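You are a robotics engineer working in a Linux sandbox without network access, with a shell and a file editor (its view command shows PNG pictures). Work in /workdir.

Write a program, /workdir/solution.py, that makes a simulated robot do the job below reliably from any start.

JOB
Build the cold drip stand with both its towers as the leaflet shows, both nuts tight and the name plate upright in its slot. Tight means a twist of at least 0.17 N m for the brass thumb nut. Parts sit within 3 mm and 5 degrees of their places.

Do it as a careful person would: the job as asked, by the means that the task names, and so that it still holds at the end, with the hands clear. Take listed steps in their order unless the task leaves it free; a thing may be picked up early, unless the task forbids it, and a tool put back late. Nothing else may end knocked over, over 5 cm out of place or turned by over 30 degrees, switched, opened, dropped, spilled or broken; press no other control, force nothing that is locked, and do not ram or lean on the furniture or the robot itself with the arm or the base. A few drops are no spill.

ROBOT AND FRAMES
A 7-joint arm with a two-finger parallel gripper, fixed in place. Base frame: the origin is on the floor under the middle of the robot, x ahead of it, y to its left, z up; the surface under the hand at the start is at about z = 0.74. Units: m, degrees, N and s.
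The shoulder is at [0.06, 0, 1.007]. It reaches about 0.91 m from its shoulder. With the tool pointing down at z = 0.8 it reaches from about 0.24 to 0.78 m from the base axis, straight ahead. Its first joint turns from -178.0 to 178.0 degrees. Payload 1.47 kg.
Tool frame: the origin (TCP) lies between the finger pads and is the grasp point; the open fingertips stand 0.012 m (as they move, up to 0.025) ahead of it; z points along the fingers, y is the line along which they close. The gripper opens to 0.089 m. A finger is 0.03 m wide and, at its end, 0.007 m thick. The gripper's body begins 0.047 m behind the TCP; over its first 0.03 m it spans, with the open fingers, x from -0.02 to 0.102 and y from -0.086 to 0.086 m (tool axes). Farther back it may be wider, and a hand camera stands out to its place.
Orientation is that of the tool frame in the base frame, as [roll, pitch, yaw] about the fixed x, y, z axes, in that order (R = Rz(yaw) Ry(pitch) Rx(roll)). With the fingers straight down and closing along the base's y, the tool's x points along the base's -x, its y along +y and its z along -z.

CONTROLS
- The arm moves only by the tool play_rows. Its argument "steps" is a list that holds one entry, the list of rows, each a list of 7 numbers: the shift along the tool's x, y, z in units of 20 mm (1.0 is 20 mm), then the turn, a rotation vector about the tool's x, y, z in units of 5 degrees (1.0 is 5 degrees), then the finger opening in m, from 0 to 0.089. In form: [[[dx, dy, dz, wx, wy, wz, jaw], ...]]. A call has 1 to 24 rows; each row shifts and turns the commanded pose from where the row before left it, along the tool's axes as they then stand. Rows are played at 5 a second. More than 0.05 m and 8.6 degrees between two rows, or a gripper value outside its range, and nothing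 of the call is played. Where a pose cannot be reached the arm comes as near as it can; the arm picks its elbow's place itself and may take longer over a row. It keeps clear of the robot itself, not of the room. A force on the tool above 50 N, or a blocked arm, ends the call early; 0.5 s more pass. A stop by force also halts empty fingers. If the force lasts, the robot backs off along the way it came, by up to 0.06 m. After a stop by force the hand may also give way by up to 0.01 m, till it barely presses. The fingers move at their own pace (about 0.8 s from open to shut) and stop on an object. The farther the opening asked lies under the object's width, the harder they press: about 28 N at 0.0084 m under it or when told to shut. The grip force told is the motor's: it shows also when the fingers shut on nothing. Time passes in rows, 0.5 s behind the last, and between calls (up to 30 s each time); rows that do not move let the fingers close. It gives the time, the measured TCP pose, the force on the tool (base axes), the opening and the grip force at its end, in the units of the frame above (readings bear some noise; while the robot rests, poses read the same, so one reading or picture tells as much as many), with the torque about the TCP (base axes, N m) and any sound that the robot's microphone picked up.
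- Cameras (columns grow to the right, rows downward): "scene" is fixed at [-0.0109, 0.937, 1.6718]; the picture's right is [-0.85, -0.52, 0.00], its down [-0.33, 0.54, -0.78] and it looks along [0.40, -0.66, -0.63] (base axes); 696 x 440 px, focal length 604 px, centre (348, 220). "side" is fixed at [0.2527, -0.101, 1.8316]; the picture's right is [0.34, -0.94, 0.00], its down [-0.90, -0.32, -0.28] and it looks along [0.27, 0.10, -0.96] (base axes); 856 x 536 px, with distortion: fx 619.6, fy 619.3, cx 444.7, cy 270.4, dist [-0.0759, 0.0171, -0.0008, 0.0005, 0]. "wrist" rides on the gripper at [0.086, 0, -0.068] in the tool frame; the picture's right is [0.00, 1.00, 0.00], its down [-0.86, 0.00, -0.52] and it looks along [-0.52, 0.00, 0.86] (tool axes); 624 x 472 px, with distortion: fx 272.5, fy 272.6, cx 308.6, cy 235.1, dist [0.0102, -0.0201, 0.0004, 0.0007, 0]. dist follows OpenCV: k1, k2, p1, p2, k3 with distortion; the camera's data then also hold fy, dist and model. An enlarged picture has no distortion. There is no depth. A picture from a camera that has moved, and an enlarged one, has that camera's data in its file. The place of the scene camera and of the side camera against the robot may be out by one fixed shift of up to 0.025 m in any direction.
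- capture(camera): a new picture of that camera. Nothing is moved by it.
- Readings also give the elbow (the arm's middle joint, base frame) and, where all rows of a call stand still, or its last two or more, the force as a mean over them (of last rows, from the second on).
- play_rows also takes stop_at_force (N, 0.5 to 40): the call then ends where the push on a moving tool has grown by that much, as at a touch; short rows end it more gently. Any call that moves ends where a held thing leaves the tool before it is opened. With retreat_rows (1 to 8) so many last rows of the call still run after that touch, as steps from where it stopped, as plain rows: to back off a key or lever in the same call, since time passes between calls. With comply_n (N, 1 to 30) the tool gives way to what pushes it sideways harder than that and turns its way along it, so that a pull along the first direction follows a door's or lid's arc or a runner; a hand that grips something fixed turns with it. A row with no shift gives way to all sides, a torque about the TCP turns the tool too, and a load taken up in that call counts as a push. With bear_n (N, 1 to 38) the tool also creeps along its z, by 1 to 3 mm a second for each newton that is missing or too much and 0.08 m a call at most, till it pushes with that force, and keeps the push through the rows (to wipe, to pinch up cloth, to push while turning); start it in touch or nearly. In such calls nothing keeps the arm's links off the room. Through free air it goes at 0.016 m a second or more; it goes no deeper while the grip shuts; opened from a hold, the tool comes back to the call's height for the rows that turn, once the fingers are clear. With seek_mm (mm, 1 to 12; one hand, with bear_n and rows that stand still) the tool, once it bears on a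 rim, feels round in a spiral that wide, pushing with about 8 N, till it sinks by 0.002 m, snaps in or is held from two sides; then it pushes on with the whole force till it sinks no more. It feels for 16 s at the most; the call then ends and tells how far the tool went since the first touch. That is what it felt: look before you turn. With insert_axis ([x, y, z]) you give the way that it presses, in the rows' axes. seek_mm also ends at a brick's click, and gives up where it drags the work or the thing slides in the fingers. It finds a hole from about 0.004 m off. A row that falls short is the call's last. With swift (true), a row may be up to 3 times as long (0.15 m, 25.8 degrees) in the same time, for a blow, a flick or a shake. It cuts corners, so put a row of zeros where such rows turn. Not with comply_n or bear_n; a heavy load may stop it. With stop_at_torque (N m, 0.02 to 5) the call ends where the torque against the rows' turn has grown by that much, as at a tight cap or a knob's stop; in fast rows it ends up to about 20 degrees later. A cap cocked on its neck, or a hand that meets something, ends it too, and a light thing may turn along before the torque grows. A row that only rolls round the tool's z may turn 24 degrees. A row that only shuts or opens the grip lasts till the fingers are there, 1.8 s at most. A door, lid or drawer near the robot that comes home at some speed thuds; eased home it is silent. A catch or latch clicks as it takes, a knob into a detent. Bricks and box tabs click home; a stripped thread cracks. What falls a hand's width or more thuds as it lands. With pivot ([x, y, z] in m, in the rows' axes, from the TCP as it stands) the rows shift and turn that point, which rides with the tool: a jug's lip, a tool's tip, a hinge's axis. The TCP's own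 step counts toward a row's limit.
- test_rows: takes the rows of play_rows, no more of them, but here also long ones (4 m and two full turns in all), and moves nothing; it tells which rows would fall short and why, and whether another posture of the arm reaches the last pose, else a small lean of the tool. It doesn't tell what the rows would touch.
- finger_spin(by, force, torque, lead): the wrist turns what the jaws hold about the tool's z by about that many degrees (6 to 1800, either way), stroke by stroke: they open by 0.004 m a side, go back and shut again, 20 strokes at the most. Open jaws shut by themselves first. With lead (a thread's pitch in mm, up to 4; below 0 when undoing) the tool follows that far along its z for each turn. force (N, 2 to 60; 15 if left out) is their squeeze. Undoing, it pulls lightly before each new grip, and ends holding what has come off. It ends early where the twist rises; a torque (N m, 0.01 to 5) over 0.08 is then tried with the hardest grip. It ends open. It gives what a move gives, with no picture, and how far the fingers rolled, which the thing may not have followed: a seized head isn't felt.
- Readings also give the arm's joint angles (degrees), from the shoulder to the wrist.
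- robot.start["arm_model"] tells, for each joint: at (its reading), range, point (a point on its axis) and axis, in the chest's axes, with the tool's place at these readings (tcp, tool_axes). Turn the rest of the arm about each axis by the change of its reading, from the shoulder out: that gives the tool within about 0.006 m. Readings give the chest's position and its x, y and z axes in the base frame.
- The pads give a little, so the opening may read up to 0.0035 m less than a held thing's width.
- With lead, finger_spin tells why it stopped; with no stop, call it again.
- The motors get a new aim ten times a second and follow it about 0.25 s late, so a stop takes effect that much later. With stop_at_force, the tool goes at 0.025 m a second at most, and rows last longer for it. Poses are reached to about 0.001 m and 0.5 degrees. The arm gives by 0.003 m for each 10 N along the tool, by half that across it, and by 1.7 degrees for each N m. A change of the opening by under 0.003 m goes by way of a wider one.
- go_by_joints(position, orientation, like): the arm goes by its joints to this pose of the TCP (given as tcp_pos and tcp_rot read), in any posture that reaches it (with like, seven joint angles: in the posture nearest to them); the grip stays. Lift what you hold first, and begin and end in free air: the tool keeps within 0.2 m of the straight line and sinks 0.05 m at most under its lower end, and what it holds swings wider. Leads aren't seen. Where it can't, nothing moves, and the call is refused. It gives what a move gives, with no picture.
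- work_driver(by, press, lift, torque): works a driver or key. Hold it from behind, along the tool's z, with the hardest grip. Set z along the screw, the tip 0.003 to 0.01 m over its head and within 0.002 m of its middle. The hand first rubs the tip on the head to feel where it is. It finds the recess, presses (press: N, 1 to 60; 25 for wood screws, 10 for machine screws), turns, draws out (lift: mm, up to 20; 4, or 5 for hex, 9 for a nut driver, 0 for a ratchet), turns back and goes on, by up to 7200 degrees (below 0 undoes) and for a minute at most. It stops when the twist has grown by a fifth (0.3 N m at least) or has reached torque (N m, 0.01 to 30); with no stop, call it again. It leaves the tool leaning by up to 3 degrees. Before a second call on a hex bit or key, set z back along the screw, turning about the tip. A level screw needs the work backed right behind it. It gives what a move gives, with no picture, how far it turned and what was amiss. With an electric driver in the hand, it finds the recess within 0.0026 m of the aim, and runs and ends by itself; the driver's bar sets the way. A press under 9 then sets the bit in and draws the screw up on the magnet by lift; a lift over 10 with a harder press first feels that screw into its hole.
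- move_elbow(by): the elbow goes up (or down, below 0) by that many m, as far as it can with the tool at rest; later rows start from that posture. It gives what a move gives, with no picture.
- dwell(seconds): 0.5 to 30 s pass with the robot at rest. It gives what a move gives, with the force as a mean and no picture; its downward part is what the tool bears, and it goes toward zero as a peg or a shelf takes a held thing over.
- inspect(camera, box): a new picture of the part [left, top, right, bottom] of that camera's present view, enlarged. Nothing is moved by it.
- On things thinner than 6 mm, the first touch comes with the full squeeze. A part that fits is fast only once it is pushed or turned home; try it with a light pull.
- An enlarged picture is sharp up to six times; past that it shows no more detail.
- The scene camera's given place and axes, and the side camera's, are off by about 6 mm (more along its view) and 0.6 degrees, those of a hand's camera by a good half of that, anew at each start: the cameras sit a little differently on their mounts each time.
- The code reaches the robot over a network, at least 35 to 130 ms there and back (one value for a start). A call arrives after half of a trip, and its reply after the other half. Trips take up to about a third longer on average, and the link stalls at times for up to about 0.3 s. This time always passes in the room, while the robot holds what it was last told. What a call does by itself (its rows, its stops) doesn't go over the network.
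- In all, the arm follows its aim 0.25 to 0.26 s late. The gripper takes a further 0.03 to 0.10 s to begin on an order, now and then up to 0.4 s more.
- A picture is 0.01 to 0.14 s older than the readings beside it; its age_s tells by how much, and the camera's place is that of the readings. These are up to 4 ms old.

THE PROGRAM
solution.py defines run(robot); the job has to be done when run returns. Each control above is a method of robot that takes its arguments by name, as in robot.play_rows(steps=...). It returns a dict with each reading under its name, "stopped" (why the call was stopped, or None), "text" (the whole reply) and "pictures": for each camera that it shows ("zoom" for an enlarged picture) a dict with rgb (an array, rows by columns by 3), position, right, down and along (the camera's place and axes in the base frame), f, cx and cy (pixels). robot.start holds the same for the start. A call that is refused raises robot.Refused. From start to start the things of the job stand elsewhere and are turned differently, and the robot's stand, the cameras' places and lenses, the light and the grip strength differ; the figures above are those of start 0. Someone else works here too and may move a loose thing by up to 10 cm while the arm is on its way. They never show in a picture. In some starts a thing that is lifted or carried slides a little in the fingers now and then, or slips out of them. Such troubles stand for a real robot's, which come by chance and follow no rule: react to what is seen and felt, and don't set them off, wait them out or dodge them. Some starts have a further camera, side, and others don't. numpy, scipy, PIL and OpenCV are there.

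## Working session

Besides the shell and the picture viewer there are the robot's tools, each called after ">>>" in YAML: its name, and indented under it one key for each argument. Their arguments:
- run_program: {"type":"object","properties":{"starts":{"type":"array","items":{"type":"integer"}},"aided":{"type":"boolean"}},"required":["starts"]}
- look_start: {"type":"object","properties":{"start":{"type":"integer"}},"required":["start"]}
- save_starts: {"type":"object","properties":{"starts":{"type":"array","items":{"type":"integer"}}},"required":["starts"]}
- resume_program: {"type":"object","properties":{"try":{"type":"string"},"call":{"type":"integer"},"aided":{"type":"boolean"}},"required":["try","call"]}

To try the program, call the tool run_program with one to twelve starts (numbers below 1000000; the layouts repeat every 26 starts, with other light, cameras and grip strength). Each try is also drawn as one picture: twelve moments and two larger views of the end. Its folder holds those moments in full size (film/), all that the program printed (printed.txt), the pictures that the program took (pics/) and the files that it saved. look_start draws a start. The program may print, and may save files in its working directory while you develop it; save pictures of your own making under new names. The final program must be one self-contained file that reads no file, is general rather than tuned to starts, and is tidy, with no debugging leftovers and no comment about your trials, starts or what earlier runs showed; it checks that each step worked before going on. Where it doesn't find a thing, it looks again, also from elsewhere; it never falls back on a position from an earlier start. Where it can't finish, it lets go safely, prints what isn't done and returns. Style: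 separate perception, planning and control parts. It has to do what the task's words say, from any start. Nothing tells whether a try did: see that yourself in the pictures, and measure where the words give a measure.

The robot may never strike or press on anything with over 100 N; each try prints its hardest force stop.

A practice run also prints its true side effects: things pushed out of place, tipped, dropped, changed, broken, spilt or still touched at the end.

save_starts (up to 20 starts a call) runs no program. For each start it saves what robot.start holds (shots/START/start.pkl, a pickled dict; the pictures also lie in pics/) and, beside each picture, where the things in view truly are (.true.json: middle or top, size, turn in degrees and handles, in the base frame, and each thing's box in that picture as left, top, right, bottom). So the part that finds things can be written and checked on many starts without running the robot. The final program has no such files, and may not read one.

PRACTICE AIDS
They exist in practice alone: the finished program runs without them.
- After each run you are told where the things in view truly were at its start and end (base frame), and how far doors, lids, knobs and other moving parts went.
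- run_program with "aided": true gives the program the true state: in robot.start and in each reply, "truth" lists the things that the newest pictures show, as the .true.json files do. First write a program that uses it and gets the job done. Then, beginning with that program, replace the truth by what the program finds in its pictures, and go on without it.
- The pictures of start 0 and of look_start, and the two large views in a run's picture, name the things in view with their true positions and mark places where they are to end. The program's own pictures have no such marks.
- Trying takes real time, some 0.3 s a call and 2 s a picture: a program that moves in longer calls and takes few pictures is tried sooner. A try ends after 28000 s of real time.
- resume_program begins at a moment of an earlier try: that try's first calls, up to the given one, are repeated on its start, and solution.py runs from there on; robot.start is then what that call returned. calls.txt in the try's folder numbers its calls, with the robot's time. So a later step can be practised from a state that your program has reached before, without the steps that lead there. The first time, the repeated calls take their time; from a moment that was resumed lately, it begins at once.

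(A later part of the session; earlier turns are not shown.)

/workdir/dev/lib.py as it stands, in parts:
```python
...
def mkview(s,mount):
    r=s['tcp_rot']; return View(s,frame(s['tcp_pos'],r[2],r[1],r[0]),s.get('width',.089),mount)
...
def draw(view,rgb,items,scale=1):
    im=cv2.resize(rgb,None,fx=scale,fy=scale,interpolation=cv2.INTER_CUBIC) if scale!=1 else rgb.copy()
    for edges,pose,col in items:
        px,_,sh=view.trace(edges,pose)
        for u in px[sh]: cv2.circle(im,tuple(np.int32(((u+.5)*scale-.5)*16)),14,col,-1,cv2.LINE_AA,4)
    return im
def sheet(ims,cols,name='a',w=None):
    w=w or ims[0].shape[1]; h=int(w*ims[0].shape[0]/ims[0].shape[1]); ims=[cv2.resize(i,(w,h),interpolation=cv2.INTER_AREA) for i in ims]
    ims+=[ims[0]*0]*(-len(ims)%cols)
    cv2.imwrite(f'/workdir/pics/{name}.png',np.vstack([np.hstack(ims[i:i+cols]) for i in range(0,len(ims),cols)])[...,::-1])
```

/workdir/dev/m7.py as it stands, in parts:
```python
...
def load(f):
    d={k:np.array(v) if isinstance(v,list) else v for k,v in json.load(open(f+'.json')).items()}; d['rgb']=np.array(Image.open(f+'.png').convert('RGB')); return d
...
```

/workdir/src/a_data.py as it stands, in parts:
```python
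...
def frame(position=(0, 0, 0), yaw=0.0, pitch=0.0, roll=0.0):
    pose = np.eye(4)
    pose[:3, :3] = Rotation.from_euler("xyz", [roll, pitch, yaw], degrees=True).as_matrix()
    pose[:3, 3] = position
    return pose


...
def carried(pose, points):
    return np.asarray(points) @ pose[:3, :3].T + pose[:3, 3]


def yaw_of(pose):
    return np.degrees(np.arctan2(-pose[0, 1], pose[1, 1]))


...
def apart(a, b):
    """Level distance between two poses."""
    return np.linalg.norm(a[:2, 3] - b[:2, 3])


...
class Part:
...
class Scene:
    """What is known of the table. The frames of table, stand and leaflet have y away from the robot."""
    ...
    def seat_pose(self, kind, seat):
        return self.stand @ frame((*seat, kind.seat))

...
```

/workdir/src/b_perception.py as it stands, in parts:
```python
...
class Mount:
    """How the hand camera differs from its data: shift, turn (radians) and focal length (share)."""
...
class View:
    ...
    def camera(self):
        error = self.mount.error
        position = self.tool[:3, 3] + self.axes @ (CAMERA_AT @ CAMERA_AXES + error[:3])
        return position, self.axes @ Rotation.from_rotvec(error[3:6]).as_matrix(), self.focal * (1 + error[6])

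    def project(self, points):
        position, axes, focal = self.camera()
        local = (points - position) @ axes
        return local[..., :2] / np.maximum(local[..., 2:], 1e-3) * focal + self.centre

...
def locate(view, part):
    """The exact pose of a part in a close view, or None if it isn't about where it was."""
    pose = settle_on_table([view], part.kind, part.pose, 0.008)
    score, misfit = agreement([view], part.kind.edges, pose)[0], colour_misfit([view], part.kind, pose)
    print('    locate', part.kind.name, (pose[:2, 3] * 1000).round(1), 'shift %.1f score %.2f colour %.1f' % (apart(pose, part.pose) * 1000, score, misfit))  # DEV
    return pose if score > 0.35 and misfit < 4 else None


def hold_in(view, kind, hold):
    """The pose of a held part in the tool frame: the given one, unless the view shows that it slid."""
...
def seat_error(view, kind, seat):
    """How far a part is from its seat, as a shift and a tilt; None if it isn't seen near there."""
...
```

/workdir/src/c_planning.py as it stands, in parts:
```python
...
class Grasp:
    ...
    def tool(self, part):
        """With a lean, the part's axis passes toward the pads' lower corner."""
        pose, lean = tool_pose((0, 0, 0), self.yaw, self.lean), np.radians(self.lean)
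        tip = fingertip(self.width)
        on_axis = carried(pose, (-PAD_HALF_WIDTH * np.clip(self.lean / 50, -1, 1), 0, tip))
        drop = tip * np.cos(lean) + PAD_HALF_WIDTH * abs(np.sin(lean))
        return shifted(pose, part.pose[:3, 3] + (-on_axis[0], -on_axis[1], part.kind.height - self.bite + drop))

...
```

```bash
cd /workdir; cat dev/x1.py; cat dev/p4.py; cat solution.py; ls pics start0/pics; ls runs/011_start0 runs/011_start0/film
```

```text
import time, pickle, numpy as np
from scipy.spatial.transform import Rotation as Rot
np.set_printoptions(suppress=True,precision=2,linewidth=200)
def pose_of(r): return np.array(r['tcp_pos'],float), Rot.from_euler('xyz',r['tcp_rot'],degrees=True).as_matrix()
def down(yaw,tilt=0.): return (Rot.from_euler('z',yaw,degrees=True)*Rot.from_euler('y',-tilt,degrees=True)*Rot.from_euler('x',180,degrees=True)).as_matrix()
def wrap(a): return (a+180)%360-180
def tip(w): return np.sqrt(.055**2-(w/2-.009)**2)-.030
class Arm:
    def __init__(s,robot):
        s.robot=robot; s.last=robot.start; s.jaw=0.089; s.p,s.R=pose_of(s.last); s.shots=[]
    def play(s,poses,tag='',**k):
        for i in range(0,len(poses),24):
            rows=[]
            for p,R in poses[i:i+24]:
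                rows.append([float(v) for v in np.r_[s.R.T@(p-s.p)/.02,Rot.from_matrix(s.R.T@R).as_rotvec(degrees=True)/5,s.jaw]]); s.p,s.R=p,R
            r=s.last=s.robot.play_rows(steps=[rows],**k); q,Q=pose_of(r)
            if r['stopped']: break
            if np.linalg.norm(q-s.p)>.008 and 'bear_n' not in k: print(r['text']); raise SystemExit
        print('  %-7s'%tag,q*1000,'err',(q-s.p)*1000,Rot.from_matrix(Q@s.R.T).as_rotvec(degrees=True),'F',r['ft_force'],'M',r['moment'],'w',r['gripper_width'],r['grip_force'],'t',r['t'],r['stopped'] or '',r.get('sound',''))
        if r['stopped'] or 'bear_n' in k: s.p=q; 
        return r
    def line(s,p,R=None,step=.04,p0=None,R0=None):
        if p0 is None: p0,R0=s.p,s.R
        R=R0 if R is None else R; p=np.array(p,float); w=Rot.from_matrix(R0.T@R).as_rotvec()
        n=int(max(1,np.ceil(np.linalg.norm(p-p0)/step),np.ceil(np.degrees(np.linalg.norm(w))/8)))
        return [(p0+(p-p0)*i/n,R0@Rot.from_rotvec(w*i/n).as_matrix()) for i in range(1,n+1)]
    def travel(s,p,yaw,z,tag='travel'):
        p=np.array(p,float); zm=lambda r:min(z,.76+np.sqrt(.635**2-(r-.076)**2)); out=s.line([s.p[0],s.p[1],zm(np.hypot(s.p[0]-.06,s.p[1]))])
        pol=lambda q:(np.hypot(q[0]-.06,q[1]),np.degrees(np.arctan2(q[1],q[0]-.06)))
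        (r0,a0),(r1,a1)=pol(s.p),pol(p); y0=np.degrees(np.arctan2(s.R[1,0],s.R[0,0]))
        j0,j1=wrap(y0-a0),wrap(yaw-a1); dy=a1+j1-a0-j0
        n=int(max(1,np.ceil(np.hypot(r1-r0,max(r0,r1)*np.radians(a1-a0))/.04),np.ceil(abs(dy)/8)))
        for i in range(1,n+1):
            t=i/n; r=r0+(r1-r0)*t; a=np.radians(a0+(a1-a0)*t); out.append((np.array([.06+r*np.cos(a),r*np.sin(a),zm(r)]),down(y0+dy*t)))
        out+=s.line(p,None,.03,*out[-1])
        return s.play(out+out[-1:],tag)
    def grip(s,w):
        s.jaw=w; return s.play([(s.p,s.R)],'grip')
    def shot(s,tag,box=None):
        r=s.robot.inspect(camera='wrist',box=box) if box else s.robot.capture(camera='wrist')
        p=list(r['pictures'].values())[0]
        s.shots.append(dict(p,tag=tag,tcp_pos=s.last['tcp_pos'],tcp_rot=s.last['tcp_rot'],width=s.last['gripper_width'],truth=r.get('truth')))
        pickle.dump(s.shots,open('shots.pkl','wb')); return r
O=np.array([.5171,.0197]); YAW=-.27
def st(x,y): a=np.radians(YAW); return O+[x*np.cos(a)-y*np.sin(a),x*np.sin(a)+y*np.cos(a)]
# name, xy, yaw, height, width, bite, target xy, yaw there, top of what is there, lowest foot
JOBS=[('plate',(.4252,.275),5.8,.031,.0095,.016,st(-.055,0),90,.774,.760),
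('carafe',(.526,.249),-60,.075,.056,.040,st(0,.043),-90,.772,.760),
('column',(.36,.401),60,.096,.028,.025,st(0,.108),-90,.887,.760),
('column',(.614,.102),90,.096,.028,.025,st(0,-.108),90,.887,.760),
('shelf',(.3857,.007),83.2,.012,.057,.0095,st(0,0),90,.887,.855),
('nut',(.2843,-.1509),-90,.016,.024,.012,st(0,-.108),-90,.887,.870),
('nut',(.6617,-.055),-90,.016,.024,.012,st(0,.108),90,.887,.870),
('glass',(.522,-.197),-90,.068,.056,.030,st(0,.043),-90,None,None),
('basket',(.370,-.404),-60,.044,.056,.006,st(0,.043),-90,None,None),
('disc',(.536,-.292),-90,.017,.013,.007,st(0,.043),-90,None,None),
('valve',(.413,-.200),-90,.029,.056,.016,st(0,.043),-90,None,None),
('tank',(.286,.305),90,.058,.056,.030,st(0,.043),-90,None,None),
('lid',(.403,-.294),-60,.024,.016,.009,st(0,.043),-90,None,None),
]
BOX=[140,130,480,387]
def pick(a,name,xy,yaw,H,w,bite,z):
    top=.74+H; xy=np.array(xy,float); a.jaw=min(.089,w+.016)
    a.travel([*xy,top+.040],yaw,z); r=a.shot(name+' hover',BOX)
    for t in r.get('truth',[]) if not isinstance(r.get('truth'),dict) else r['truth']['things']:
        if np.hypot(*(np.array(t['centre'][:2])-xy))<.02: print('  truth',t['name'],t['centre'],t['size'],t['yaw'])
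    a.play(a.line([*xy,top-bite+tip(w)],step=.01),'down',stop_at_force=8)
    a.grip(max(0,w-.012)); a.shot(name+' gripped',BOX)
def run(robot):
    a=Arm(robot); top=.872
    for name,xy,yaw,H,w,bite,to,yaw2,above,low in JOBS:
        print(name); hang=H-bite+tip(w)
        tower=above is None
        if tower: above,low=top,top-.045
        pick(a,name,xy,yaw,H,w,bite,max(.96,top+.05))
        a.travel([*to,above+hang+.008],yaw2+YAW,max(max(top+.025,.91)+hang,.96)); a.shot(name+' held',BOX)
        r=a.play(a.line([*to,low+hang],step=.005),'place',stop_at_force=5); print('  foot z',r['tcp_pos'][2]-hang)
        if tower: top=max(top,r['tcp_pos'][2]-hang+H); print('  top',top)
        a.shot(name+' down',BOX)
        if name=='nut':
            r=a.last=robot.finger_spin(by=1800,force=15,torque=.22,lead=1.0); print({k:r.get(k) for k in('t','tcp_pos','tcp_rot','moment','fingers rolled','strokes','stopped')},list(r)); a.p,_=pose_of(r); a.R=pose_of(r)[1]
        a.grip(w+(.004 if name=='disc' else .012))
        a.play(a.line(a.p+[0,0,bite+.04-tip(w)+.002],step=.015),'up'); a.shot(name+' placed',BOX)
    a.travel([.36,.02,1.12],0,1.14); a.shot('end')
    print('\n'*1000)
exec(open('/workdir/dev/lib.py').read())
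print(polar(tool_pose((.5,.2,.8),70,25)))
cal=pickle.load(open('dev/cal008.pkl','rb')); out={}
for st in range(6):
    S=[s for s in pickle.load(open(f'runs/008_start{st}/shots.pkl','rb'))['shots'] if s['tag']=='zoom']
    table,size,L,stand,err=cal[st]; m=Mount(err); V=[mkview(s,m) for s in S]
    for v in V: v.hide_leaflet(L)
    sc=Scene(table,size,stand,L); t0=time.time()
    sc.loose=find_parts(TableMap(V,table,size),sc,[k for k in LEAFLET_ORDER for _ in k.seats])
    print(st,len(sc.loose),'t %.0f'%(time.time()-t0),'max err %.1f'%(1000*max(min(apart(p.pose,q) for p in sc.loose if p.kind is k) for k,q in truth(st))),[(p.kind.name,round(polar(p.pose)[0],2)) for p in sc.loose if p.kind in(PLATE,NUT,SHELF)])
    out[st]=(table,size,stand,L,[(p.kind.name,p.pose) for p in sc.loose])
pickle.dump(out,open('dev/scenes.pkl','wb'))
import time, pickle, numpy as np
from scipy.spatial.transform import Rotation as Rot
np.set_printoptions(suppress=True,precision=2,linewidth=200)
def pose_of(r): return np.array(r['tcp_pos'],float), Rot.from_euler('xyz',r['tcp_rot'],degrees=True).as_matrix()
def down(yaw,tilt=0.): return (Rot.from_euler('z',yaw,degrees=True)*Rot.from_euler('y',-tilt,degrees=True)*Rot.from_euler('x',180,degrees=True)).as_matrix()
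def wrap(a): return (a+180)%360-180
def tip(w): return np.sqrt(.055**2-(w/2-.009)**2)-.030
class Arm:
    def __init__(s,robot):
        s.robot=robot; s.last=robot.start; s.jaw=0.089; s.p,s.R=pose_of(s.last); s.shots=[]
    def play(s,poses,tag='',**k):
        for i in range(0,len(poses),24):
            rows=[]
            for p,R in poses[i:i+24]:
                rows.append([float(v) for v in np.r_[s.R.T@(p-s.p)/.02,Rot.from_matrix(s.R.T@R).as_rotvec(degrees=True)/5,s.jaw]]); s.p,s.R=p,R
            r=s.last=s.robot.play_rows(steps=[rows],**k); q,Q=pose_of(r)
            if r['stopped']: break
            if np.linalg.norm(q-s.p)>.008 and 'bear_n' not in k: print(r['text']); raise SystemExit
        print('  %-7s'%tag,q*1000,'err',(q-s.p)*1000,Rot.from_matrix(Q@s.R.T).as_rotvec(degrees=True),'F',r['ft_force'],'M',r['moment'],'w',r['gripper_width'],r['grip_force'],'t',r['t'],r['stopped'] or '',r.get('sound',''))
        if r['stopped'] or 'bear_n' in k: s.p=q; 
        return r
    def line(s,p,R=None,step=.04,p0=None,R0=None):
        if p0 is None: p0,R0=s.p,s.R
        R=R0 if R is None else R; p=np.array(p,float); w=Rot.from_matrix(R0.T@R).as_rotvec()
        n=int(max(1,np.ceil(np.linalg.norm(p-p0)/step),np.ceil(np.degrees(np.linalg.norm(w))/8)))
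        return [(p0+(p-p0)*i/n,R0@Rot.from_rotvec(w*i/n).as_matrix()) for i in range(1,n+1)]
    def travel(s,p,yaw,z,tag='travel'):
        p=np.array(p,float); zm=lambda r:min(z,.76+np.sqrt(.635**2-(r-.076)**2)); out=s.line([s.p[0],s.p[1],zm(np.hypot(s.p[0]-.06,s.p[1]))])
        pol=lambda q:(np.hypot(q[0]-.06,q[1]),np.degrees(np.arctan2(q[1],q[0]-.06)))
        (r0,a0),(r1,a1)=pol(s.p),pol(p); y0=np.degrees(np.arctan2(s.R[1,0],s.R[0,0]))
        j0,j1=wrap(y0-a0),wrap(yaw-a1); dy=a1+j1-a0-j0
        n=int(max(1,np.ceil(np.hypot(r1-r0,max(r0,r1)*np.radians(a1-a0))/.04),np.ceil(abs(dy)/8)))
        for i in range(1,n+1):
            t=i/n; r=r0+(r1-r0)*t; a=np.radians(a0+(a1-a0)*t); out.append((np.array([.06+r*np.cos(a),r*np.sin(a),zm(r)]),down(y0+dy*t)))
        out+=s.line(p,None,.03,*out[-1])
        return s.play(out+out[-1:],tag)
    def grip(s,w):
        s.jaw=w; return s.play([(s.p,s.R)],'grip')
    def shot(s,tag,box=None):
        r=s.robot.inspect(camera='wrist',box=box) if box else s.robot.capture(camera='wrist')
        p=list(r['pictures'].values())[0]
        s.shots.append(dict(p,tag=tag,tcp_pos=s.last['tcp_pos'],tcp_rot=s.last['tcp_rot'],width=s.last['gripper_width'],truth=r.get('truth')))
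        pickle.dump(s.shots,open('shots.pkl','wb')); return r
O=np.array([.5171,.0197]); YAW=-.27
def st(x,y): a=np.radians(YAW); return O+[x*np.cos(a)-y*np.sin(a),x*np.sin(a)+y*np.cos(a)]
# name, xy, yaw, height, width, bite, target xy, yaw there, top of what is there, lowest foot
JOBS=[('plate',(.4252,.275),5.8,.031,.0095,.016,st(-.055,0),90,.774,.760),
('carafe',(.526,.249),-60,.075,.056,.040,st(0,.043),-90,.772,.760),
('column',(.36,.401),60,.096,.028,.025,st(0,.108),-90,.887,.760),
('column',(.614,.102),90,.096,.028,.025,st(0,-.108),90,.887,.760),
('shelf',(.3857,.007),83.2,.012,.057,.0095,st(0,0),90,.887,.855),
('nut',(.2843,-.1509),-90,.016,.024,.012,st(0,-.108),-90,.887,.870),
('nut',(.6617,-.055),-90,.016,.024,.012,st(0,.108),90,.887,.870),
('glass',(.522,-.197),-90,.068,.056,.030,st(0,.043),-90,None,None),
('basket',(.370,-.404),-60,.044,.056,.006,st(0,.043),-90,None,None),
('disc',(.536,-.292),-90,.017,.013,.007,st(0,.043),-90,None,None),
('valve',(.413,-.200),-90,.029,.056,.016,st(0,.043),-90,None,None),
('tank',(.286,.305),90,.058,.056,.030,st(0,.043),-90,None,None),
('lid',(.403,-.294),-60,.024,.016,.009,st(0,.043),-90,None,None),
]
BOX=[140,130,480,387]
def pick(a,name,xy,yaw,H,w,bite,z):
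    top=.74+H; xy=np.array(xy,float); a.jaw=min(.089,w+.016)
    a.travel([*xy,top+.040],yaw,z); r=a.shot(name+' hover',BOX)
    for t in r.get('truth',[]) if not isinstance(r.get('truth'),dict) else r['truth']['things']:
        if np.hypot(*(np.array(t['centre'][:2])-xy))<.02: print('  truth',t['name'],t['centre'],t['size'],t['yaw'])
    a.play(a.line([*xy,top-bite+tip(w)],step=.01),'down',stop_at_force=8)
    a.grip(max(0,w-.012)); a.shot(name+' gripped',BOX)

def show(r): print({k:v for k,v in r.items() if k not in('text','truth','pictures','chest axes','chest position','elbow','joint angles')})
def run(robot):
    a=Arm(robot)
    for i in range(3):
        r=robot.finger_spin(by=1800,force=15,torque=.22,lead=1.0); show(r)
        if r['stopped']: break
    print(r['text'])
    def row(wz,jaw,n=1,**k):
        r=robot.play_rows(steps=[[[0,0,0,0,0,wz/5,jaw]]*n],**k); print('row',wz,n,k,r['tcp_rot'],r['joint angles'][6],r['moment'],r['ft_force'],r['gripper_width'],r['grip_force'],r['t'],r['stopped'],r.get('sound')); return r
    if r['joint angles'][6]>60: row(-20,.04,5)
    row(0,.008); row(0,.008,2)
    for k in range(24): row(1.,.008)
    row(0,.04)
    for tq in (.3,.4,.6):
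        r=robot.finger_spin(by=180,force=15,torque=tq,lead=1.0); show(r)
    print('\n'*1000)
pics:
a.png
b.png
c.png
m_scene_0.png
m_scene_1.png
m_scene_2.png
m_side_0.png
m_side_1.png
m_side_2.png

start0/pics:
000_scene.json
000_scene.png
000_side.json
000_side.png
000_wrist.json
000_wrist.png
runs/011_start0:
calls.txt
film
film.png
pics
printed.txt
shots.pkl
solution.py

runs/011_start0/film:
00_0s.png
01_11s.png
02_31s.png
03_45s.png
04_61s.png
05_84s.png
06_97s.png
07_188s.png
08_267s.png
09_298s.png
10_352s.png
11_379s.png
```

View /workdir/start0/pics/000_scene.png

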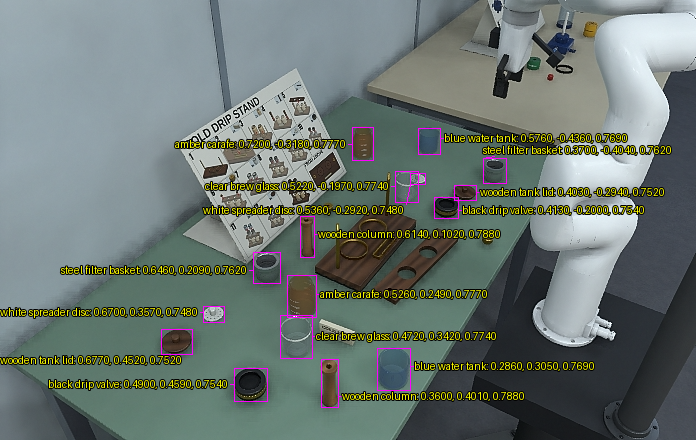

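View /workdir/start0/pics/000_side.png

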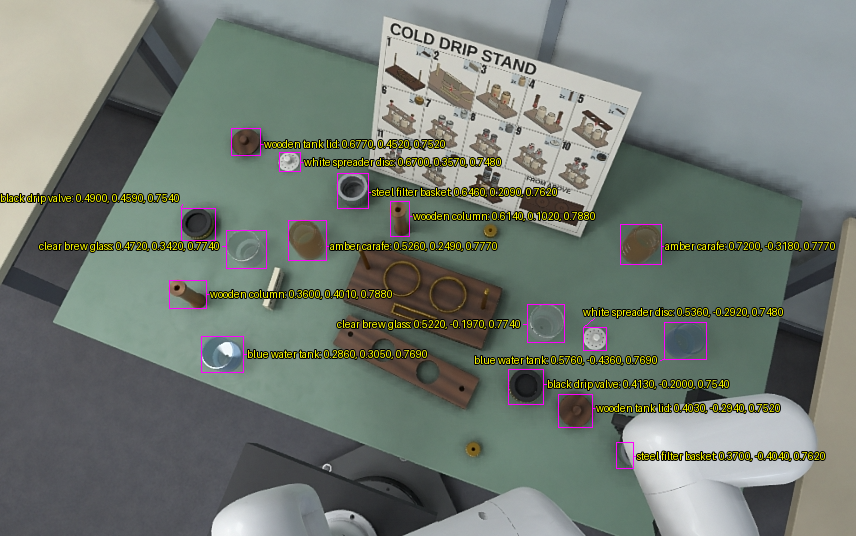

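```bash
cd /workdir; cat > dev/q1.py <<'E'
exec(open('/workdir/dev/lib.py').read())
S=pickle.load(open('runs/011_start0/shots.pkl','rb'))
print(len(S),S[0]['rgb'].shape,[ (i,s['tag']) for i,s in enumerate(S)][:8])
ims=[S[i]['rgb'] for i in (0,1,2,3,4,len(S)-1)]
ims=[cv2.resize(i,(624,472)) for i in ims]
sheet(ims,3,'a',560)
E
python3 dev/q1.py; ls runs/005_start0/pics runs/006_start0/pics runs/007_start0/pics runs/003_start0/pics| head -100
```

```text
66 (471, 624, 3) [(0, 'plate hover'), (1, 'plate gripped'), (2, 'plate held'), (3, 'plate down'), (4, 'plate placed'), (5, 'carafe hover'), (6, 'carafe gripped'), (7, 'carafe held')]
runs/003_start0/pics:
000_scene.json
000_scene.png
000_side.json
000_side.png
000_wrist.json
000_wrist.png
001_zoom.json
001_zoom.png
002_zoom.json
002_zoom.png
003_zoom.json
003_zoom.png
004_zoom.json
004_zoom.png
005_zoom.json
005_zoom.png
006_zoom.json
006_zoom.png
007_zoom.json
007_zoom.png
008_zoom.json
008_zoom.png
009_zoom.json
009_zoom.png
010_zoom.json
010_zoom.png
011_zoom.json
011_zoom.png
012_zoom.json
012_zoom.png
013_zoom.json
013_zoom.png
014_zoom.json
014_zoom.png
015_zoom.json
015_zoom.png
016_zoom.json
016_zoom.png
017_zoom.json
017_zoom.png
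018_zoom.json
018_zoom.png
019_zoom.json
019_zoom.png
020_zoom.json
020_zoom.png
021_zoom.json
021_zoom.png
022_zoom.json
022_zoom.png
023_zoom.json
023_zoom.png
024_zoom.json
024_zoom.png
025_zoom.json
025_zoom.png
026_zoom.json
026_zoom.png

runs/005_start0/pics:
000_scene.json
000_scene.png
000_side.json
000_side.png
000_wrist.json
000_wrist.png
009_wrist.json
009_wrist.png
010_zoom.json
010_zoom.png
014_wrist.json
014_wrist.png
015_zoom.json
015_zoom.png
019_wrist.json
019_wrist.png
020_zoom.json
020_zoom.png
022_wrist.json
022_wrist.png
025_wrist.json
025_wrist.png

runs/006_start0/pics:
000_scene.json
000_scene.png
000_side.json
000_side.png
000_wrist.json
000_wrist.png
001_wrist.json
001_wrist.png
003_wrist.json
003_wrist.png
006_wrist.json
006_wrist.png
007_zoom.json
007_zoom.png
009_wrist.json
```

View /workdir/pics/a.png

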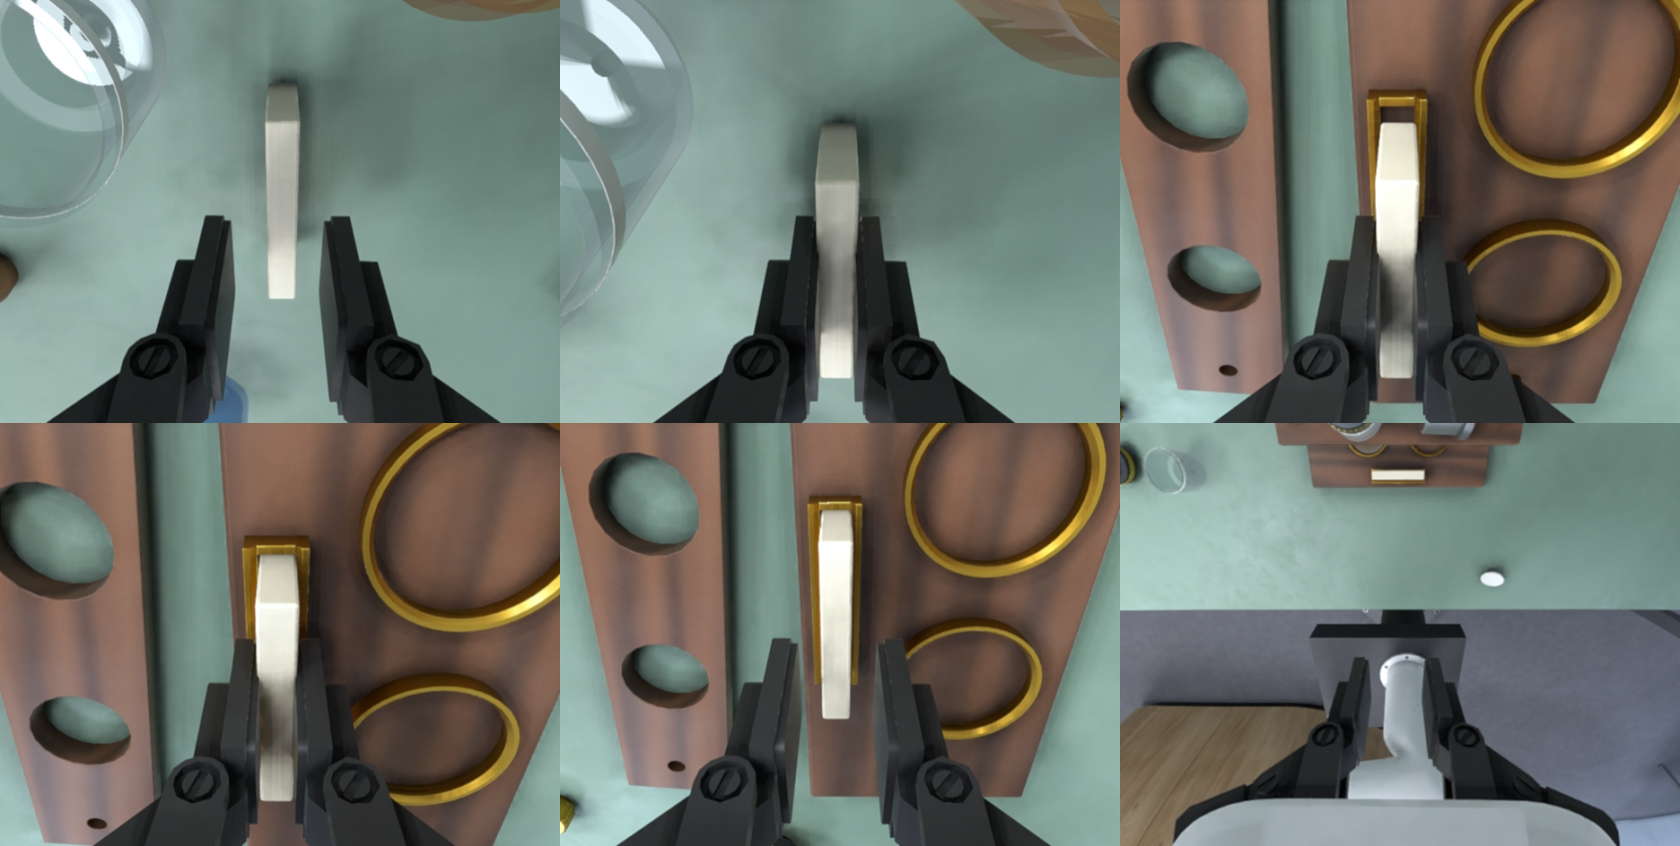

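```bash
cd /workdir; cat > dev/q2.py <<'E'
exec(open('/workdir/dev/lib.py').read())
cal=pickle.load(open('dev/cal008.pkl','rb')); scs=pickle.load(open('dev/scenes.pkl','rb'))
ims=[]
for st in range(6):
    S=[s for s in pickle.load(open(f'runs/008_start{st}/shots.pkl','rb'))['shots'] if s['tag']=='zoom']
    m=Mount(cal[st][4]); P=[p for n,p in scs[st][4] if n=='name plate'][0]
    got={}
    for s in S:
        v=mkview(s,m); c=v.project(carried(P,[(0,0,.015)]))[0]
        side=carried(np.linalg.inv(P),v.camera()[0])
        if 30<c[0]<590 and 30<c[1]<440:
            k=np.sign(side[1]); q=abs(side[1])/np.linalg.norm(side)
            if q>got.get(k,(0,))[0]:
                x,y=c.astype(int); got[k]=(q,cv2.resize(s['rgb'][y-30:y+30,x-30:x+30],(240,240),interpolation=cv2.INTER_CUBIC))
    print(st,{k:round(v[0],2) for k,v in got.items()})
    ims+=[got[k][1] if k in got else np.zeros((240,240,3),np.uint8) for k in(-1,1)]
sheet(ims,6,'a')
E
python3 dev/q2.py
```

```text
0 {np.float64(-1.0): np.float64(0.26), np.float64(1.0): np.float64(0.39)}
1 {np.float64(1.0): np.float64(0.35), np.float64(-1.0): np.float64(0.37)}
2 {np.float64(1.0): np.float64(0.31), np.float64(-1.0): np.float64(0.26)}
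3 {np.float64(1.0): np.float64(0.34), np.float64(-1.0): np.float64(0.32)}
4 {np.float64(-1.0): np.float64(0.24)}
5 {np.float64(1.0): np.float64(0.41), np.float64(-1.0): np.float64(0.4)}
```

View /workdir/pics/a.png

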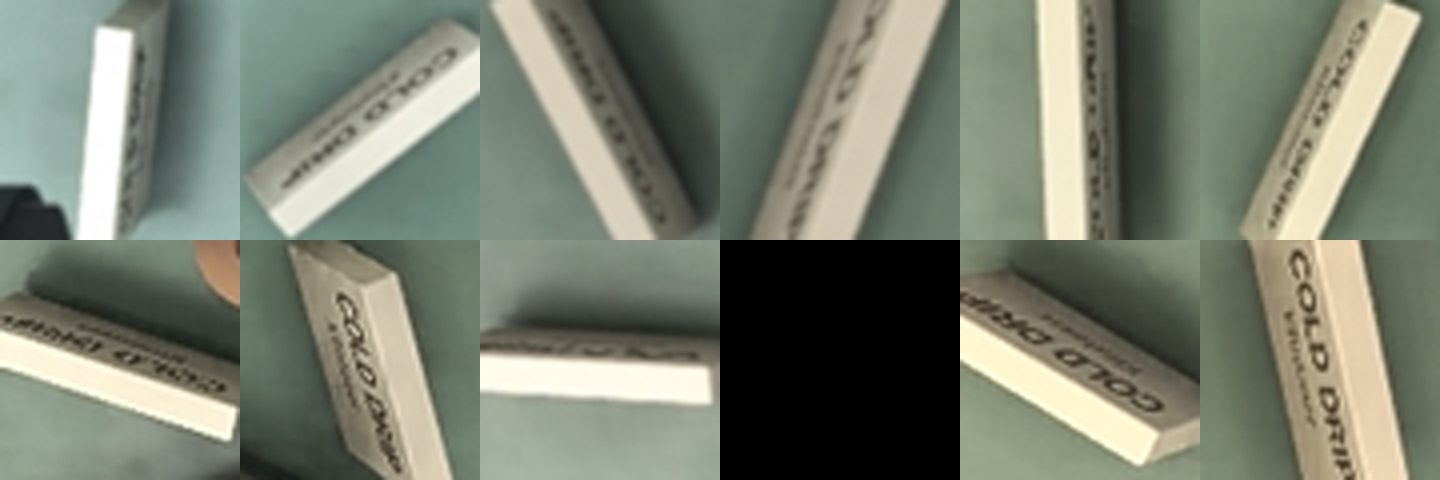

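```bash
cd /workdir; grep -v '^$' runs/012_start0/printed.txt | cut -c1-330 | head -60; grep -v '^$' runs/011_start0/printed.txt | sed -n 36,64p | cut -c1-260
```

```text
{'stopped': 'the twist at the wrist rose to the torque asked for', 't': 341.7, 'tcp_pos': [0.5162, 0.1284, 0.9091], 'tcp_rot': [-179.9, 0.4, -46.5], 'ft_force': [-0.1, -0.2, 0.5], 'mean force': [0.19, -0.05, -0.1], 'moment': [0.02, 0.0, 0.04], 'gripper_width': 0.0364, 'grip_force': 0.2, 'fingers rolled': 1041.0, 'strokes': 8}
t: 341.7
tcp_pos: [0.5162, 0.1284, 0.9091]
tcp_rot: [-179.9, 0.4, -46.5]
ft_force: [-0.1, -0.2, 0.5]
mean force: [0.19, -0.05, -0.1]
moment: [0.02, 0.0, 0.04]
gripper_width: 0.0364
grip_force: 0.2
joint angles: [9.5, 4.6, 6.2, 121.4, -0.1, 54.0, 62.2]
elbow: [0.137, 0.0196, 1.2941]
chest position: [-0.0, 0.0002, 1.0069]
chest axes: [[1.0, 0.0, 0.0], [0.0, 1.0, 0.0], [0.0, 0.0, 1.0]]
fingers rolled: 1041.0
strokes: 8
stopped: the twist at the wrist rose to the torque asked for
row -20 5 {} [-179.6, 0.1, 53.7] -37.5 [0.02, -0.01, 0.01] [0.4, 0.0, -0.1] 0.0399 0.0 343.3 None None
row 0 1 {} [-179.7, 0.0, 53.7] -37.5 [0.02, -0.01, -0.03] [1.4, -1.6, 0.1] 0.0234 27.6 344.5 None None
row 0 2 {} [-179.7, 0.0, 53.7] -37.5 [0.0, 0.03, -0.07] [2.2, -1.0, 0.2] 0.0234 28.2 345.4 None None
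row 1.0 1 {} [-179.8, 0.0, 52.9] -36.7 [0.01, 0.0, 0.07] [1.7, 0.6, 0.4] 0.0234 28.4 346.2 None None
row 1.0 1 {} [-179.8, 0.0, 51.9] -35.7 [0.0, -0.02, 0.02] [0.1, -0.7, 0.5] 0.0234 28.0 347.0 None None
row 1.0 1 {} [-179.8, 0.0, 50.8] -34.5 [-0.03, -0.01, 0.07] [0.3, 0.2, 0.1] 0.0234 28.3 347.8 None None
row 1.0 1 {} [-179.8, 0.0, 49.9] -33.6 [-0.02, 0.01, 0.07] [-1.0, -0.1, 0.1] 0.0231 28.4 348.5 None None
row 1.0 1 {} [-179.8, -0.1, 49.0] -32.8 [0.04, -0.01, 0.08] [2.5, 1.9, 0.0] 0.0231 28.3 349.3 None None
row 1.0 1 {} [-179.9, -0.1, 48.0] -31.8 [0.03, -0.01, 0.14] [-0.2, 0.1, 0.2] 0.0231 27.8 350.1 None None
row 1.0 1 {} [-179.8, -0.2, 47.1] -31.0 [-0.02, -0.05, 0.19] [-0.4, -0.2, 2.3] 0.0231 27.3 350.8 None None
row 1.0 1 {} [-179.9, -0.4, 45.9] -29.9 [0.04, -0.01, 0.19] [3.1, 1.5, 0.1] 0.0231 27.8 351.6 None None
row 1.0 1 {} [-179.8, 0.1, 45.1] -28.8 [-0.06, -0.07, 0.18] [2.5, -1.4, -0.2] 0.0231 27.6 352.4 None None
row 1.0 1 {} [-179.6, 0.0, 44.0] -27.9 [-0.11, -0.09, 0.27] [2.1, -1.2, 0.0] 0.0231 27.7 353.1 None None
row 1.0 1 {} [-179.8, 0.0, 43.0] -26.8 [-0.03, -0.02, 0.34] [2.2, -2.7, 0.6] 0.0235 28.3 353.9 None None
row 1.0 1 {} [-179.8, 0.0, 42.3] -26.1 [-0.06, 0.0, 0.21] [2.0, -1.8, -0.1] 0.0235 27.7 354.7 None None
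row 1.0 1 {} [-179.9, 0.0, 41.3] -25.0 [-0.08, -0.04, 0.35] [1.2, -0.7, 0.1] 0.0235 28.0 355.5 None None
row 1.0 1 {} [-179.6, -0.2, 40.2] -24.3 [-0.02, -0.08, 0.28] [3.0, 1.2, 0.8] 0.0235 27.9 356.2 None None
row 1.0 1 {} [-179.7, 0.1, 39.0] -23.0 [-0.01, -0.05, 0.24] [0.7, -0.4, -0.1] 0.0235 27.8 357.0 None None
row 1.0 1 {} [-179.7, 0.0, 37.8] -21.7 [0.0, -0.02, 0.2] [1.1, -1.4, 0.3] 0.0235 27.7 357.8 None None
row 1.0 1 {} [-179.8, 0.0, 37.2] -21.0 [-0.02, 0.02, 0.21] [1.1, -1.3, 0.3] 0.0235 28.0 358.6 None None
row 1.0 1 {} [-179.8, 0.0, 36.0] -19.8 [-0.05, -0.02, 0.24] [-0.2, -0.8, -0.2] 0.0235 28.1 359.3 None None
row 1.0 1 {} [-179.8, 0.0, 35.0] -18.8 [-0.01, -0.02, 0.25] [1.0, -0.3, 0.2] 0.0239 27.6 360.1 None None
row 1.0 1 {} [-179.8, 0.0, 34.0] -17.8 [-0.01, -0.01, 0.19] [-0.6, 0.5, 0.1] 0.0239 28.2 360.9 None None
row 1.0 1 {} [-179.8, 0.0, 32.9] -16.8 [0.05, -0.05, 0.18] [-0.1, -1.3, -0.6] 0.0239 28.0 361.7 None None
row 1.0 1 {} [-179.8, -0.2, 32.2] -16.0 [0.05, -0.06, 0.15] [2.6, 1.0, -0.6] 0.0239 27.4 362.4 None None
row 1.0 1 {} [-179.7, 0.1, 30.8] -14.8 [0.04, 0.0, 0.14] [2.1, -0.7, 0.4] 0.0239 28.2 363.2 None None
row 1.0 1 {} [-179.8, -0.1, 30.0] -13.9 [0.04, 0.01, 0.13] [2.7, -1.8, -0.9] 0.0239 27.7 364.0 None None
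row 0 1 {} [-179.8, -0.2, 29.5] -13.2 [0.01, 0.0, 0.0] [0.1, 0.4, 0.6] 0.0399 0.1 364.9 None None
{'stopped': None, 't': 413.4, 'tcp_pos': [0.5172, 0.1281, 0.908], 'tcp_rot': [-179.0, 0.3, 14.8], 'ft_force': [0.6, 1.3, 0.1], 'mean force': [0.16, -0.04, 0.04], 'moment': [0.04, -0.01, -0.01], 'gripper_width': 0.0364, 'grip_force': 0.0, 'fingers rolled': 180.0, 'strokes': 7}
{'stopped': None, 't': 432.6, 'tcp_pos': [0.5172, 0.1281, 0.9081], 'tcp_rot': [-179.1, 0.3, 15.2], 'ft_force': [-0.3, 0.3, 0.4], 'mean force': [-0.04, 0.05, -0.11], 'moment': [0.02, 0.02, 0.0], 'gripper_width': 0.0357, 'grip_force': 0.0, 'fingers rolled': 180.0, 'strokes': 3}
{'stopped': None, 't': 459.4, 'tcp_pos': [0.5182, 0.1282, 0.9081], 'tcp_rot': [179.7, 1.2, -53.7], 'ft_force': [0.1, 0.0, 0.8], 'mean force': [-0.48, -0.62, 0.03], 'moment': [0.01, 0.01, 0.0], 'gripper_width': 0.0357, 'grip_force': 0.0, 'fingers rolled': 180.0, 'strokes': 4}
  place   [516.8 -88.1 860.2] err [0.21 0.2  4.43] [ 0.2  -0.1   0.27] F [-0.4, 0.7, -0.3] M [-0.02, -0.02, -0.03] w 0.0256 25.0 t 85.6 stopped in row 3: the force on the tool changed by as much as was asked; the commanded pose now lies on the row's line, as f
  foot z 0.7644277442494833
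  grip    [516.8 -88.1 860.1] err [ 0.   0.  -0.1] [ 0.2  -0.1   0.27] F [0.3, 0.2, -0.7] M [0.01, 0.0, 0.03] w 0.0396 0.2 t 86.7  
  up      [516.2 -88.7 902.8] err [-0.6  -0.6   0.37] [ 0.2  -0.1   0.17] F [-0.1, 0.0, 0.5] M [-0.02, -0.02, -0.03] w 0.0396 0.1 t 87.9  
shelf
  travel  [385.5   6.5 791.2] err [-0.2 -0.5 -0.8] [ 0.1  -0.01  0.1 ] F [0.4, 0.7, -0.3] M [-0.02, 0.01, -0.04] w 0.0726 0.1 t 91.4  
  down    [386.1   6.9 763.4] err [ 0.4  -0.1  -0.53] [ 0.1  -0.01  0.1 ] F [-0.1, -0.4, 0.4] M [-0.01, -0.02, -0.04] w 0.0726 0.0 t 93.2  
  grip    [386.    6.9 763.5] err [ 0.3  -0.1  -0.43] [ 0.1  -0.01  0.1 ] F [1.1, -0.1, -0.7] M [0.0, -0.01, -0.02] w 0.0578 28.5 t 94.4  
  travel  [516.1  18.8 919.1] err [-1.   -0.9   0.17] [ 0.2  -0.2  -0.23] F [-0.9, -0.1, -0.5] M [0.03, 0.01, 0.0] w 0.0578 28.4 t 97.5  
  place   [516.6  18.9 883.3] err [-0.5  -0.8   4.37] [ 0.1  -0.2   0.17] F [-0.1, 0.3, 1.8] M [-0.18, 0.03, -0.07] w 0.0578 27.7 t 100.2 stopped in row 9: the force on the tool changed by as much as was asked; the commanded pose now lies on the row's line, as
  foot z 0.8593728670836104
  grip    [516.7  18.9 883.3] err [0.1 0.  0. ] [ 0.1  -0.2   0.17] F [-0.3, 0.3, -0.3] M [0.01, 0.01, -0.03] w 0.0692 0.1 t 101.3  
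  up      [516.8  19.  912.7] err [ 0.2   0.1  -0.67] [ 0.1  -0.3   0.17] F [-0.3, 0.6, 0.0] M [0.01, 0.03, 0.0] w 0.0692 0.1 t 102.5  
nut
  travel  [ 285.  -150.6  796.6] err [0.7 0.3 0.6] [ 0.1 -0.1  0.1] F [1.3, -0.5, 0.2] M [-0.03, 0.02, -0.01] w 0.0402 0.0 t 110.1  
  down    [ 285.5 -150.7  769.4] err [1.2  0.2  0.48] [ 0.1 -0.1  0.2] F [-0.5, 0.8, -0.2] M [0.02, 0.0, -0.03] w 0.0402 0.1 t 111.9  
  grip    [ 285.4 -150.7  769.4] err [1.1  0.2  0.48] [ 0.1 -0.1  0.2] F [-1.2, 0.5, 0.1] M [-0.02, 0.02, -0.01] w 0.0236 27.8 t 113.1  
  travel  [517.9 -87.2 925. ] err [1.31 1.1  1.08] [ 0.1  -0.1   0.47] F [0.7, -0.4, 0.2] M [-0.02, 0.0, -0.02] w 0.0236 27.9 t 116.8  
  place   [516.5 -88.  907.2] err [-0.09  0.3   8.28] [ 0.1  -0.1   0.37] F [0.3, -0.5, 0.0] M [0.02, 0.04, -0.01] w 0.0236 27.7 t 118.7 stopped in row 6: the force on the tool changed by as much as was asked; the commanded pose now lies on the row's line, as 
  foot z 0.8782818791290161
{'t': 187.9, 'tcp_pos': [0.5167, -0.088, 0.9033], 'tcp_rot': [179.6, 0.5, -160.5], 'moment': [0.0, -0.04, 0.01], 'fingers rolled': 1150.0, 'strokes': 7, 'stopped': None} ['stopped', 'text', 't', 'tcp_pos', 'tcp_rot', 'ft_force', 'mean force', 'moment', 'grippe
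  grip    [516.7 -88.  903.3] err [0. 0. 0.] [0. 0. 0.] F [0.3, 0.8, 0.2] M [0.02, -0.02, -0.02] w 0.0368 0.0 t 188.7  
  up      [516.  -87.  932.3] err [-0.7   1.   -0.08] [-0.09 -0.03 -0.  ] F [-0.6, 0.4, -0.1] M [-0.03, 0.0, -0.02] w 0.0364 0.0 t 189.7  
nut
  travel  [659.4 -54.5 794.9] err [-2.3  0.5 -1.1] [-0.1  0.3  0.1] F [0.0, 0.9, -0.2] M [-0.01, 0.01, 0.04] w 0.0398 0.0 t 193.8  
  down    [661.1 -55.5 767.8] err [-0.6  -0.5  -1.12] [-0.1  0.3  0.2] F [0.1, -1.2, -0.5] M [0.02, 0.05, -0.01] w 0.0398 0.1 t 195.6  
  grip    [661.4 -55.6 768.8] err [-0.3  -0.6  -0.12] [-0.1  0.2  0.2] F [-0.2, 0.1, 1.5] M [0.01, 0.02, 0.03] w 0.0239 27.9 t 196.8  
  travel  [517.2 128.7 924.1] err [-0.41  1.    0.18] [-0.3   0.1  -0.03] F [-0.4, -0.1, -1.2] M [-0.01, -0.01, -0.01] w 0.0239 27.8 t 204.2  
  place   [516.4 129.3 906.8] err [-1.21  1.6   7.88] [-0.2   0.   -0.03] F [0.1, 0.8, 0.2] M [0.02, -0.03, 0.08] w 0.0237 28.0 t 206.1 stopped in row 6: the force on the tool changed by as much as was asked; the commanded pose now lies on the row's line, as f
```

```bash
cd /workdir; cat > dev/p5.py <<'E'
exec(open('/workdir/dev/lib.py').read())
cal=pickle.load(open('dev/cal008.pkl','rb')); scs=pickle.load(open('dev/scenes.pkl','rb'))
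S=pickle.load(open('runs/011_start0/shots.pkl','rb'))
table,size,stand,L,parts=scs[0]; K={k.name:k for k in LEAFLET_ORDER}
sc=Scene(table,size,stand,L,[Part(K[n],p) for n,p in parts]); m=Mount(cal[0][4]); print(m.error*1000, stand[:3,3], yaw_of(stand))
kinds=[PLATE,CARAFE,COLUMN,COLUMN,SHELF,NUT,NUT,GLASS,BASKET,DISC,VALVE,TANK,LID]
ims=[]
for i,k in enumerate(kinds):
    V=[mkview(s,m) for s in S[5*i:5*i+5]]; print(k.name)
    part=min([p for p in sc.loose if p.kind is k],key=lambda p:apart(p.pose,V[0].tool)); t0=time.time()
    pose=locate(V[0],part); t1=time.time()
    if pose is None: pose=part.pose
    h=np.linalg.inv(V[1].tool)@pose; hold=frame((h[0,3],0,h[2,3]),roll=180); print('    hold',hold[:3,3]*1000,'y',h[1,3]*1000)
    h2=hold_in(V[2],k,hold); t2=time.time()
    seat=min([sc.seat_pose(k,s) for s in k.seats],key=lambda p:apart(p,V[3].tool))
    print('    foot by hold',(np.linalg.inv(seat)@V[3].tool@h2)[:3,3]*1000)
    seat_error(V[3],k,seat); seat_error(V[4],k,seat); print('    t %.1f %.1f %.1f'%(t1-t0,t2-t1,time.time()-t2))
    ims+=[draw(V[0],S[5*i]['rgb'],[(k.edges,pose,(255,0,0))]),draw(V[2],S[5*i+2]['rgb'],[(k.edges,V[2].tool@h2,(255,0,0))]),draw(V[4],S[5*i+4]['rgb'],[(k.edges,seat,(255,0,0))])]
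sheet([ims[3*i+j] for i in (1,2,4,5) for j in range(3)],3,'a',500)
sheet([ims[3*i+j] for i in (7,8,9,10,11,12) for j in range(3)],3,'b',440)
E
python3 dev/p5.py
```

```text
[ 0.08  0.07 -9.77 -6.95 -1.31 -5.37 -1.39] [0.52 0.02 0.74] -89.92176153593194
name plate
    locate name plate [425.  275.2] shift 1.0 score 0.97 colour 0.6
    hold [-0.15  0.   40.  ] y 0.6681016213744839
    hold still 0.76 [-0.4  0.   0. ] slid 0.89 [-1.5  1.5 -2.5]
    foot by hold [0.31 0.89 0.3 ]
    seat name plate [-1.3  0.7  1.8] tilt 0.3 score 0.94
    seat name plate [-2.   0.9  2.5] tilt 0.3 score 0.99
    t 0.1 0.7 0.2
carafe
    locate carafe [526.2 248.6] shift 0.1 score 0.82 colour 1.2
    hold [-0.44  0.   56.9 ] y -0.5292728082425535
    hold still 0.68 [0.4 0.  0. ] slid 0.67 [0.5 0.  0. ]
    foot by hold [0.92 1.02 0.3 ]
    seat carafe [1.1 1.5 0.7] tilt 0.1 score 0.66
    seat carafe [1.  1.5 0.5] tilt 0.1 score 0.77
    t 0.1 3.0 0.3
column
    locate column [359.9 401.2] shift 1.2 score 0.85 colour 1.3
    hold [-0.01  0.   95.7 ] y -0.9400544989935367
    hold still 0.70 [-0.2  0.   0. ] slid 0.70 [ 1. -1.  0.]
    foot by hold [-0.21  1.48 -0.5 ]
    seat column [0.3 0.9 0.3] tilt 0.3 score 0.58
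    seat column [1.2 1.3 2.1] tilt 0.3 score 0.79
    t 0.1 0.9 0.2
column
    locate column [614.1 102.5] shift 0.4 score 0.77 colour 0.4
    hold [ 1.45  0.   96.2 ] y -0.006460740533675846
    hold still 0.69 [0. 0. 0.] slid 0.69 [ 0.5 -0.5  0. ]
    foot by hold [-1.52  0.39  0.01]
    seat column [-1.9  0.1  1.4] tilt 0.4 score 0.60
    seat column [-1.6  0.4  1.9] tilt 0.4 score 0.71
    t 0.1 0.9 0.2
shelf
    locate shelf [384.7   8.1] shift 0.8 score 0.93 colour 0.3
    hold [ 1.03  0.   23.5 ] y -1.474574602847778
    hold still 0.80 [-0.2  0.   0. ] slid 0.80 [ 0.5 -0.5  0. ]
    foot by hold [ 0.39  0.25 -0.2 ]
    seat shelf [ 0.3  0.  -0.1] tilt 0.5 score 0.89
    seat shelf [ 0.2  0.2 -0.2] tilt 0.3 score 0.80
    t 0.2 1.4 0.4
thumb nut
    locate thumb nut [ 284.5 -151.2] shift 1.3 score 0.94 colour 2.8
    hold [ 0.54  0.   29.4 ] y 0.9321647023720625
    hold still 0.92 [0.2 0.  0. ] slid 0.97 [-2.   2.5  0. ]
    foot by hold [ 0.85 -0.03  5.8 ]
    seat thumb nut [-2.9  0.2  2. ] tilt 0.7 score 0.94
    seat thumb nut [-0.4  1.2  0.6] tilt 0.3 score 0.88
    t 0.1 0.3 0.2
thumb nut
    locate thumb nut [661.3 -55.4] shift 1.7 score 0.91 colour 1.5
    hold [-0.22  0.   28.8 ] y 0.012250484957565533
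    hold still 0.73 [0. 0. 0.] slid 0.89 [-7.   7.  -2.5]
    foot by hold [5.45 0.07 0.39]
    seat thumb nut [3.3 0.1 1.4] tilt 0.4 score 0.83
    seat thumb nut [-1.4  1.9 -0.8] tilt 0.3 score 0.88
    t 0.1 0.3 0.2
brew glass
    locate brew glass [ 522.4 -197.2] shift 1.5 score 0.83 colour 0.4
    hold [-0.23  0.   60.4 ] y -1.3843825043261537
    hold still 0.58 [0. 0. 0.] slid 0.70 [-2.   4.5  2.5]
    foot by hold [ 0.44  0.11 -0.3 ]
    seat brew glass [-0.1  0.5 -0.3] tilt 0.3 score 0.73
    seat brew glass [ 0.1  0.3 -0.3] tilt 0.2 score 0.78
    t 0.1 2.3 0.3
filter basket
    locate filter basket [ 369.7 -403.8] shift 1.4 score 0.95 colour 1.5
    hold [ 1.12  0.   61.4 ] y -0.9409649470304843
    hold still 0.80 [-0.2  0.   0. ] slid 0.82 [ 0.5 -1.   0. ]
    foot by hold [ 1.3   2.31 -0.3 ]
    seat filter basket [1.6 2.3 0.5] tilt 0.3 score 0.87
    seat filter basket [1.5 1.9 0.6] tilt 0.4 score 0.94
    t 0.1 0.9 0.3
spreader disc
    locate spreader disc [ 535.7 -293. ] shift 1.8 score 0.86 colour 0.3
    hold [ 0.25  0.   35.1 ] y -1.919664435305668
    hold still 0.73 [0.6 0.  0. ] slid 0.76 [ 1.  -0.5 -2.5]
    foot by hold [ 2.28  0.69 -0.1 ]
    seat spreader disc [ 3.8 -0.2  1.8] tilt 0.4 score 0.39
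    seat spreader disc [-1.8  0.3  1.1] tilt 0.1 score 0.25
    t 0.1 0.3 0.2
drip valve
    locate drip valve [ 412.6 -201. ] shift 1.2 score 0.86 colour 1.0
    hold [ 0.28  0.   36.2 ] y -2.4150075920060243
    hold still 0.73 [0.4 0.  0. ] slid 0.76 [ 1.  -0.5  0. ]
    foot by hold [ 0.61 -0.04 -7.4 ]
    seat drip valve [-0.3  0.3 -0.6] tilt 0.4 score 0.28
    seat drip valve [ 3.  -0.5 -2.6] tilt 1.0 score 0.53
    t 0.1 1.4 0.3
water tank
    locate water tank [285.9 305.2] shift 1.1 score 0.80 colour 0.2
    hold [ 0.91  0.   47.3 ] y -0.27825404382086916
    hold still 0.67 [-0.2  0.   0. ] slid 0.65 [0. 0. 0.]
    foot by hold [ 1.72  1.31 -8.  ]
    seat water tank [ 2.  -1.3 -0.7] tilt 0.6 score 0.16
    seat water tank [ 3.6  1.4 -1.5] tilt 0.9 score 0.42
    t 0.1 2.5 0.3
tank lid
    locate tank lid [ 403.  -293.9] shift 1.1 score 0.88 colour 0.9
    hold [ 1.16  0.   40.4 ] y -2.3743219270910556
    hold still 0.82 [-0.4  0.   0. ] slid 0.81 [-0.5  0.   0. ]
    foot by hold [ 2.3   1.42 -8.3 ]
    seat tank lid [ 2.7  1.8 -1.1] tilt 0.4 score 0.34
    seat tank lid [ 2.9  2.  -1. ] tilt 0.2 score 0.26
    t 0.1 0.9 0.3
```

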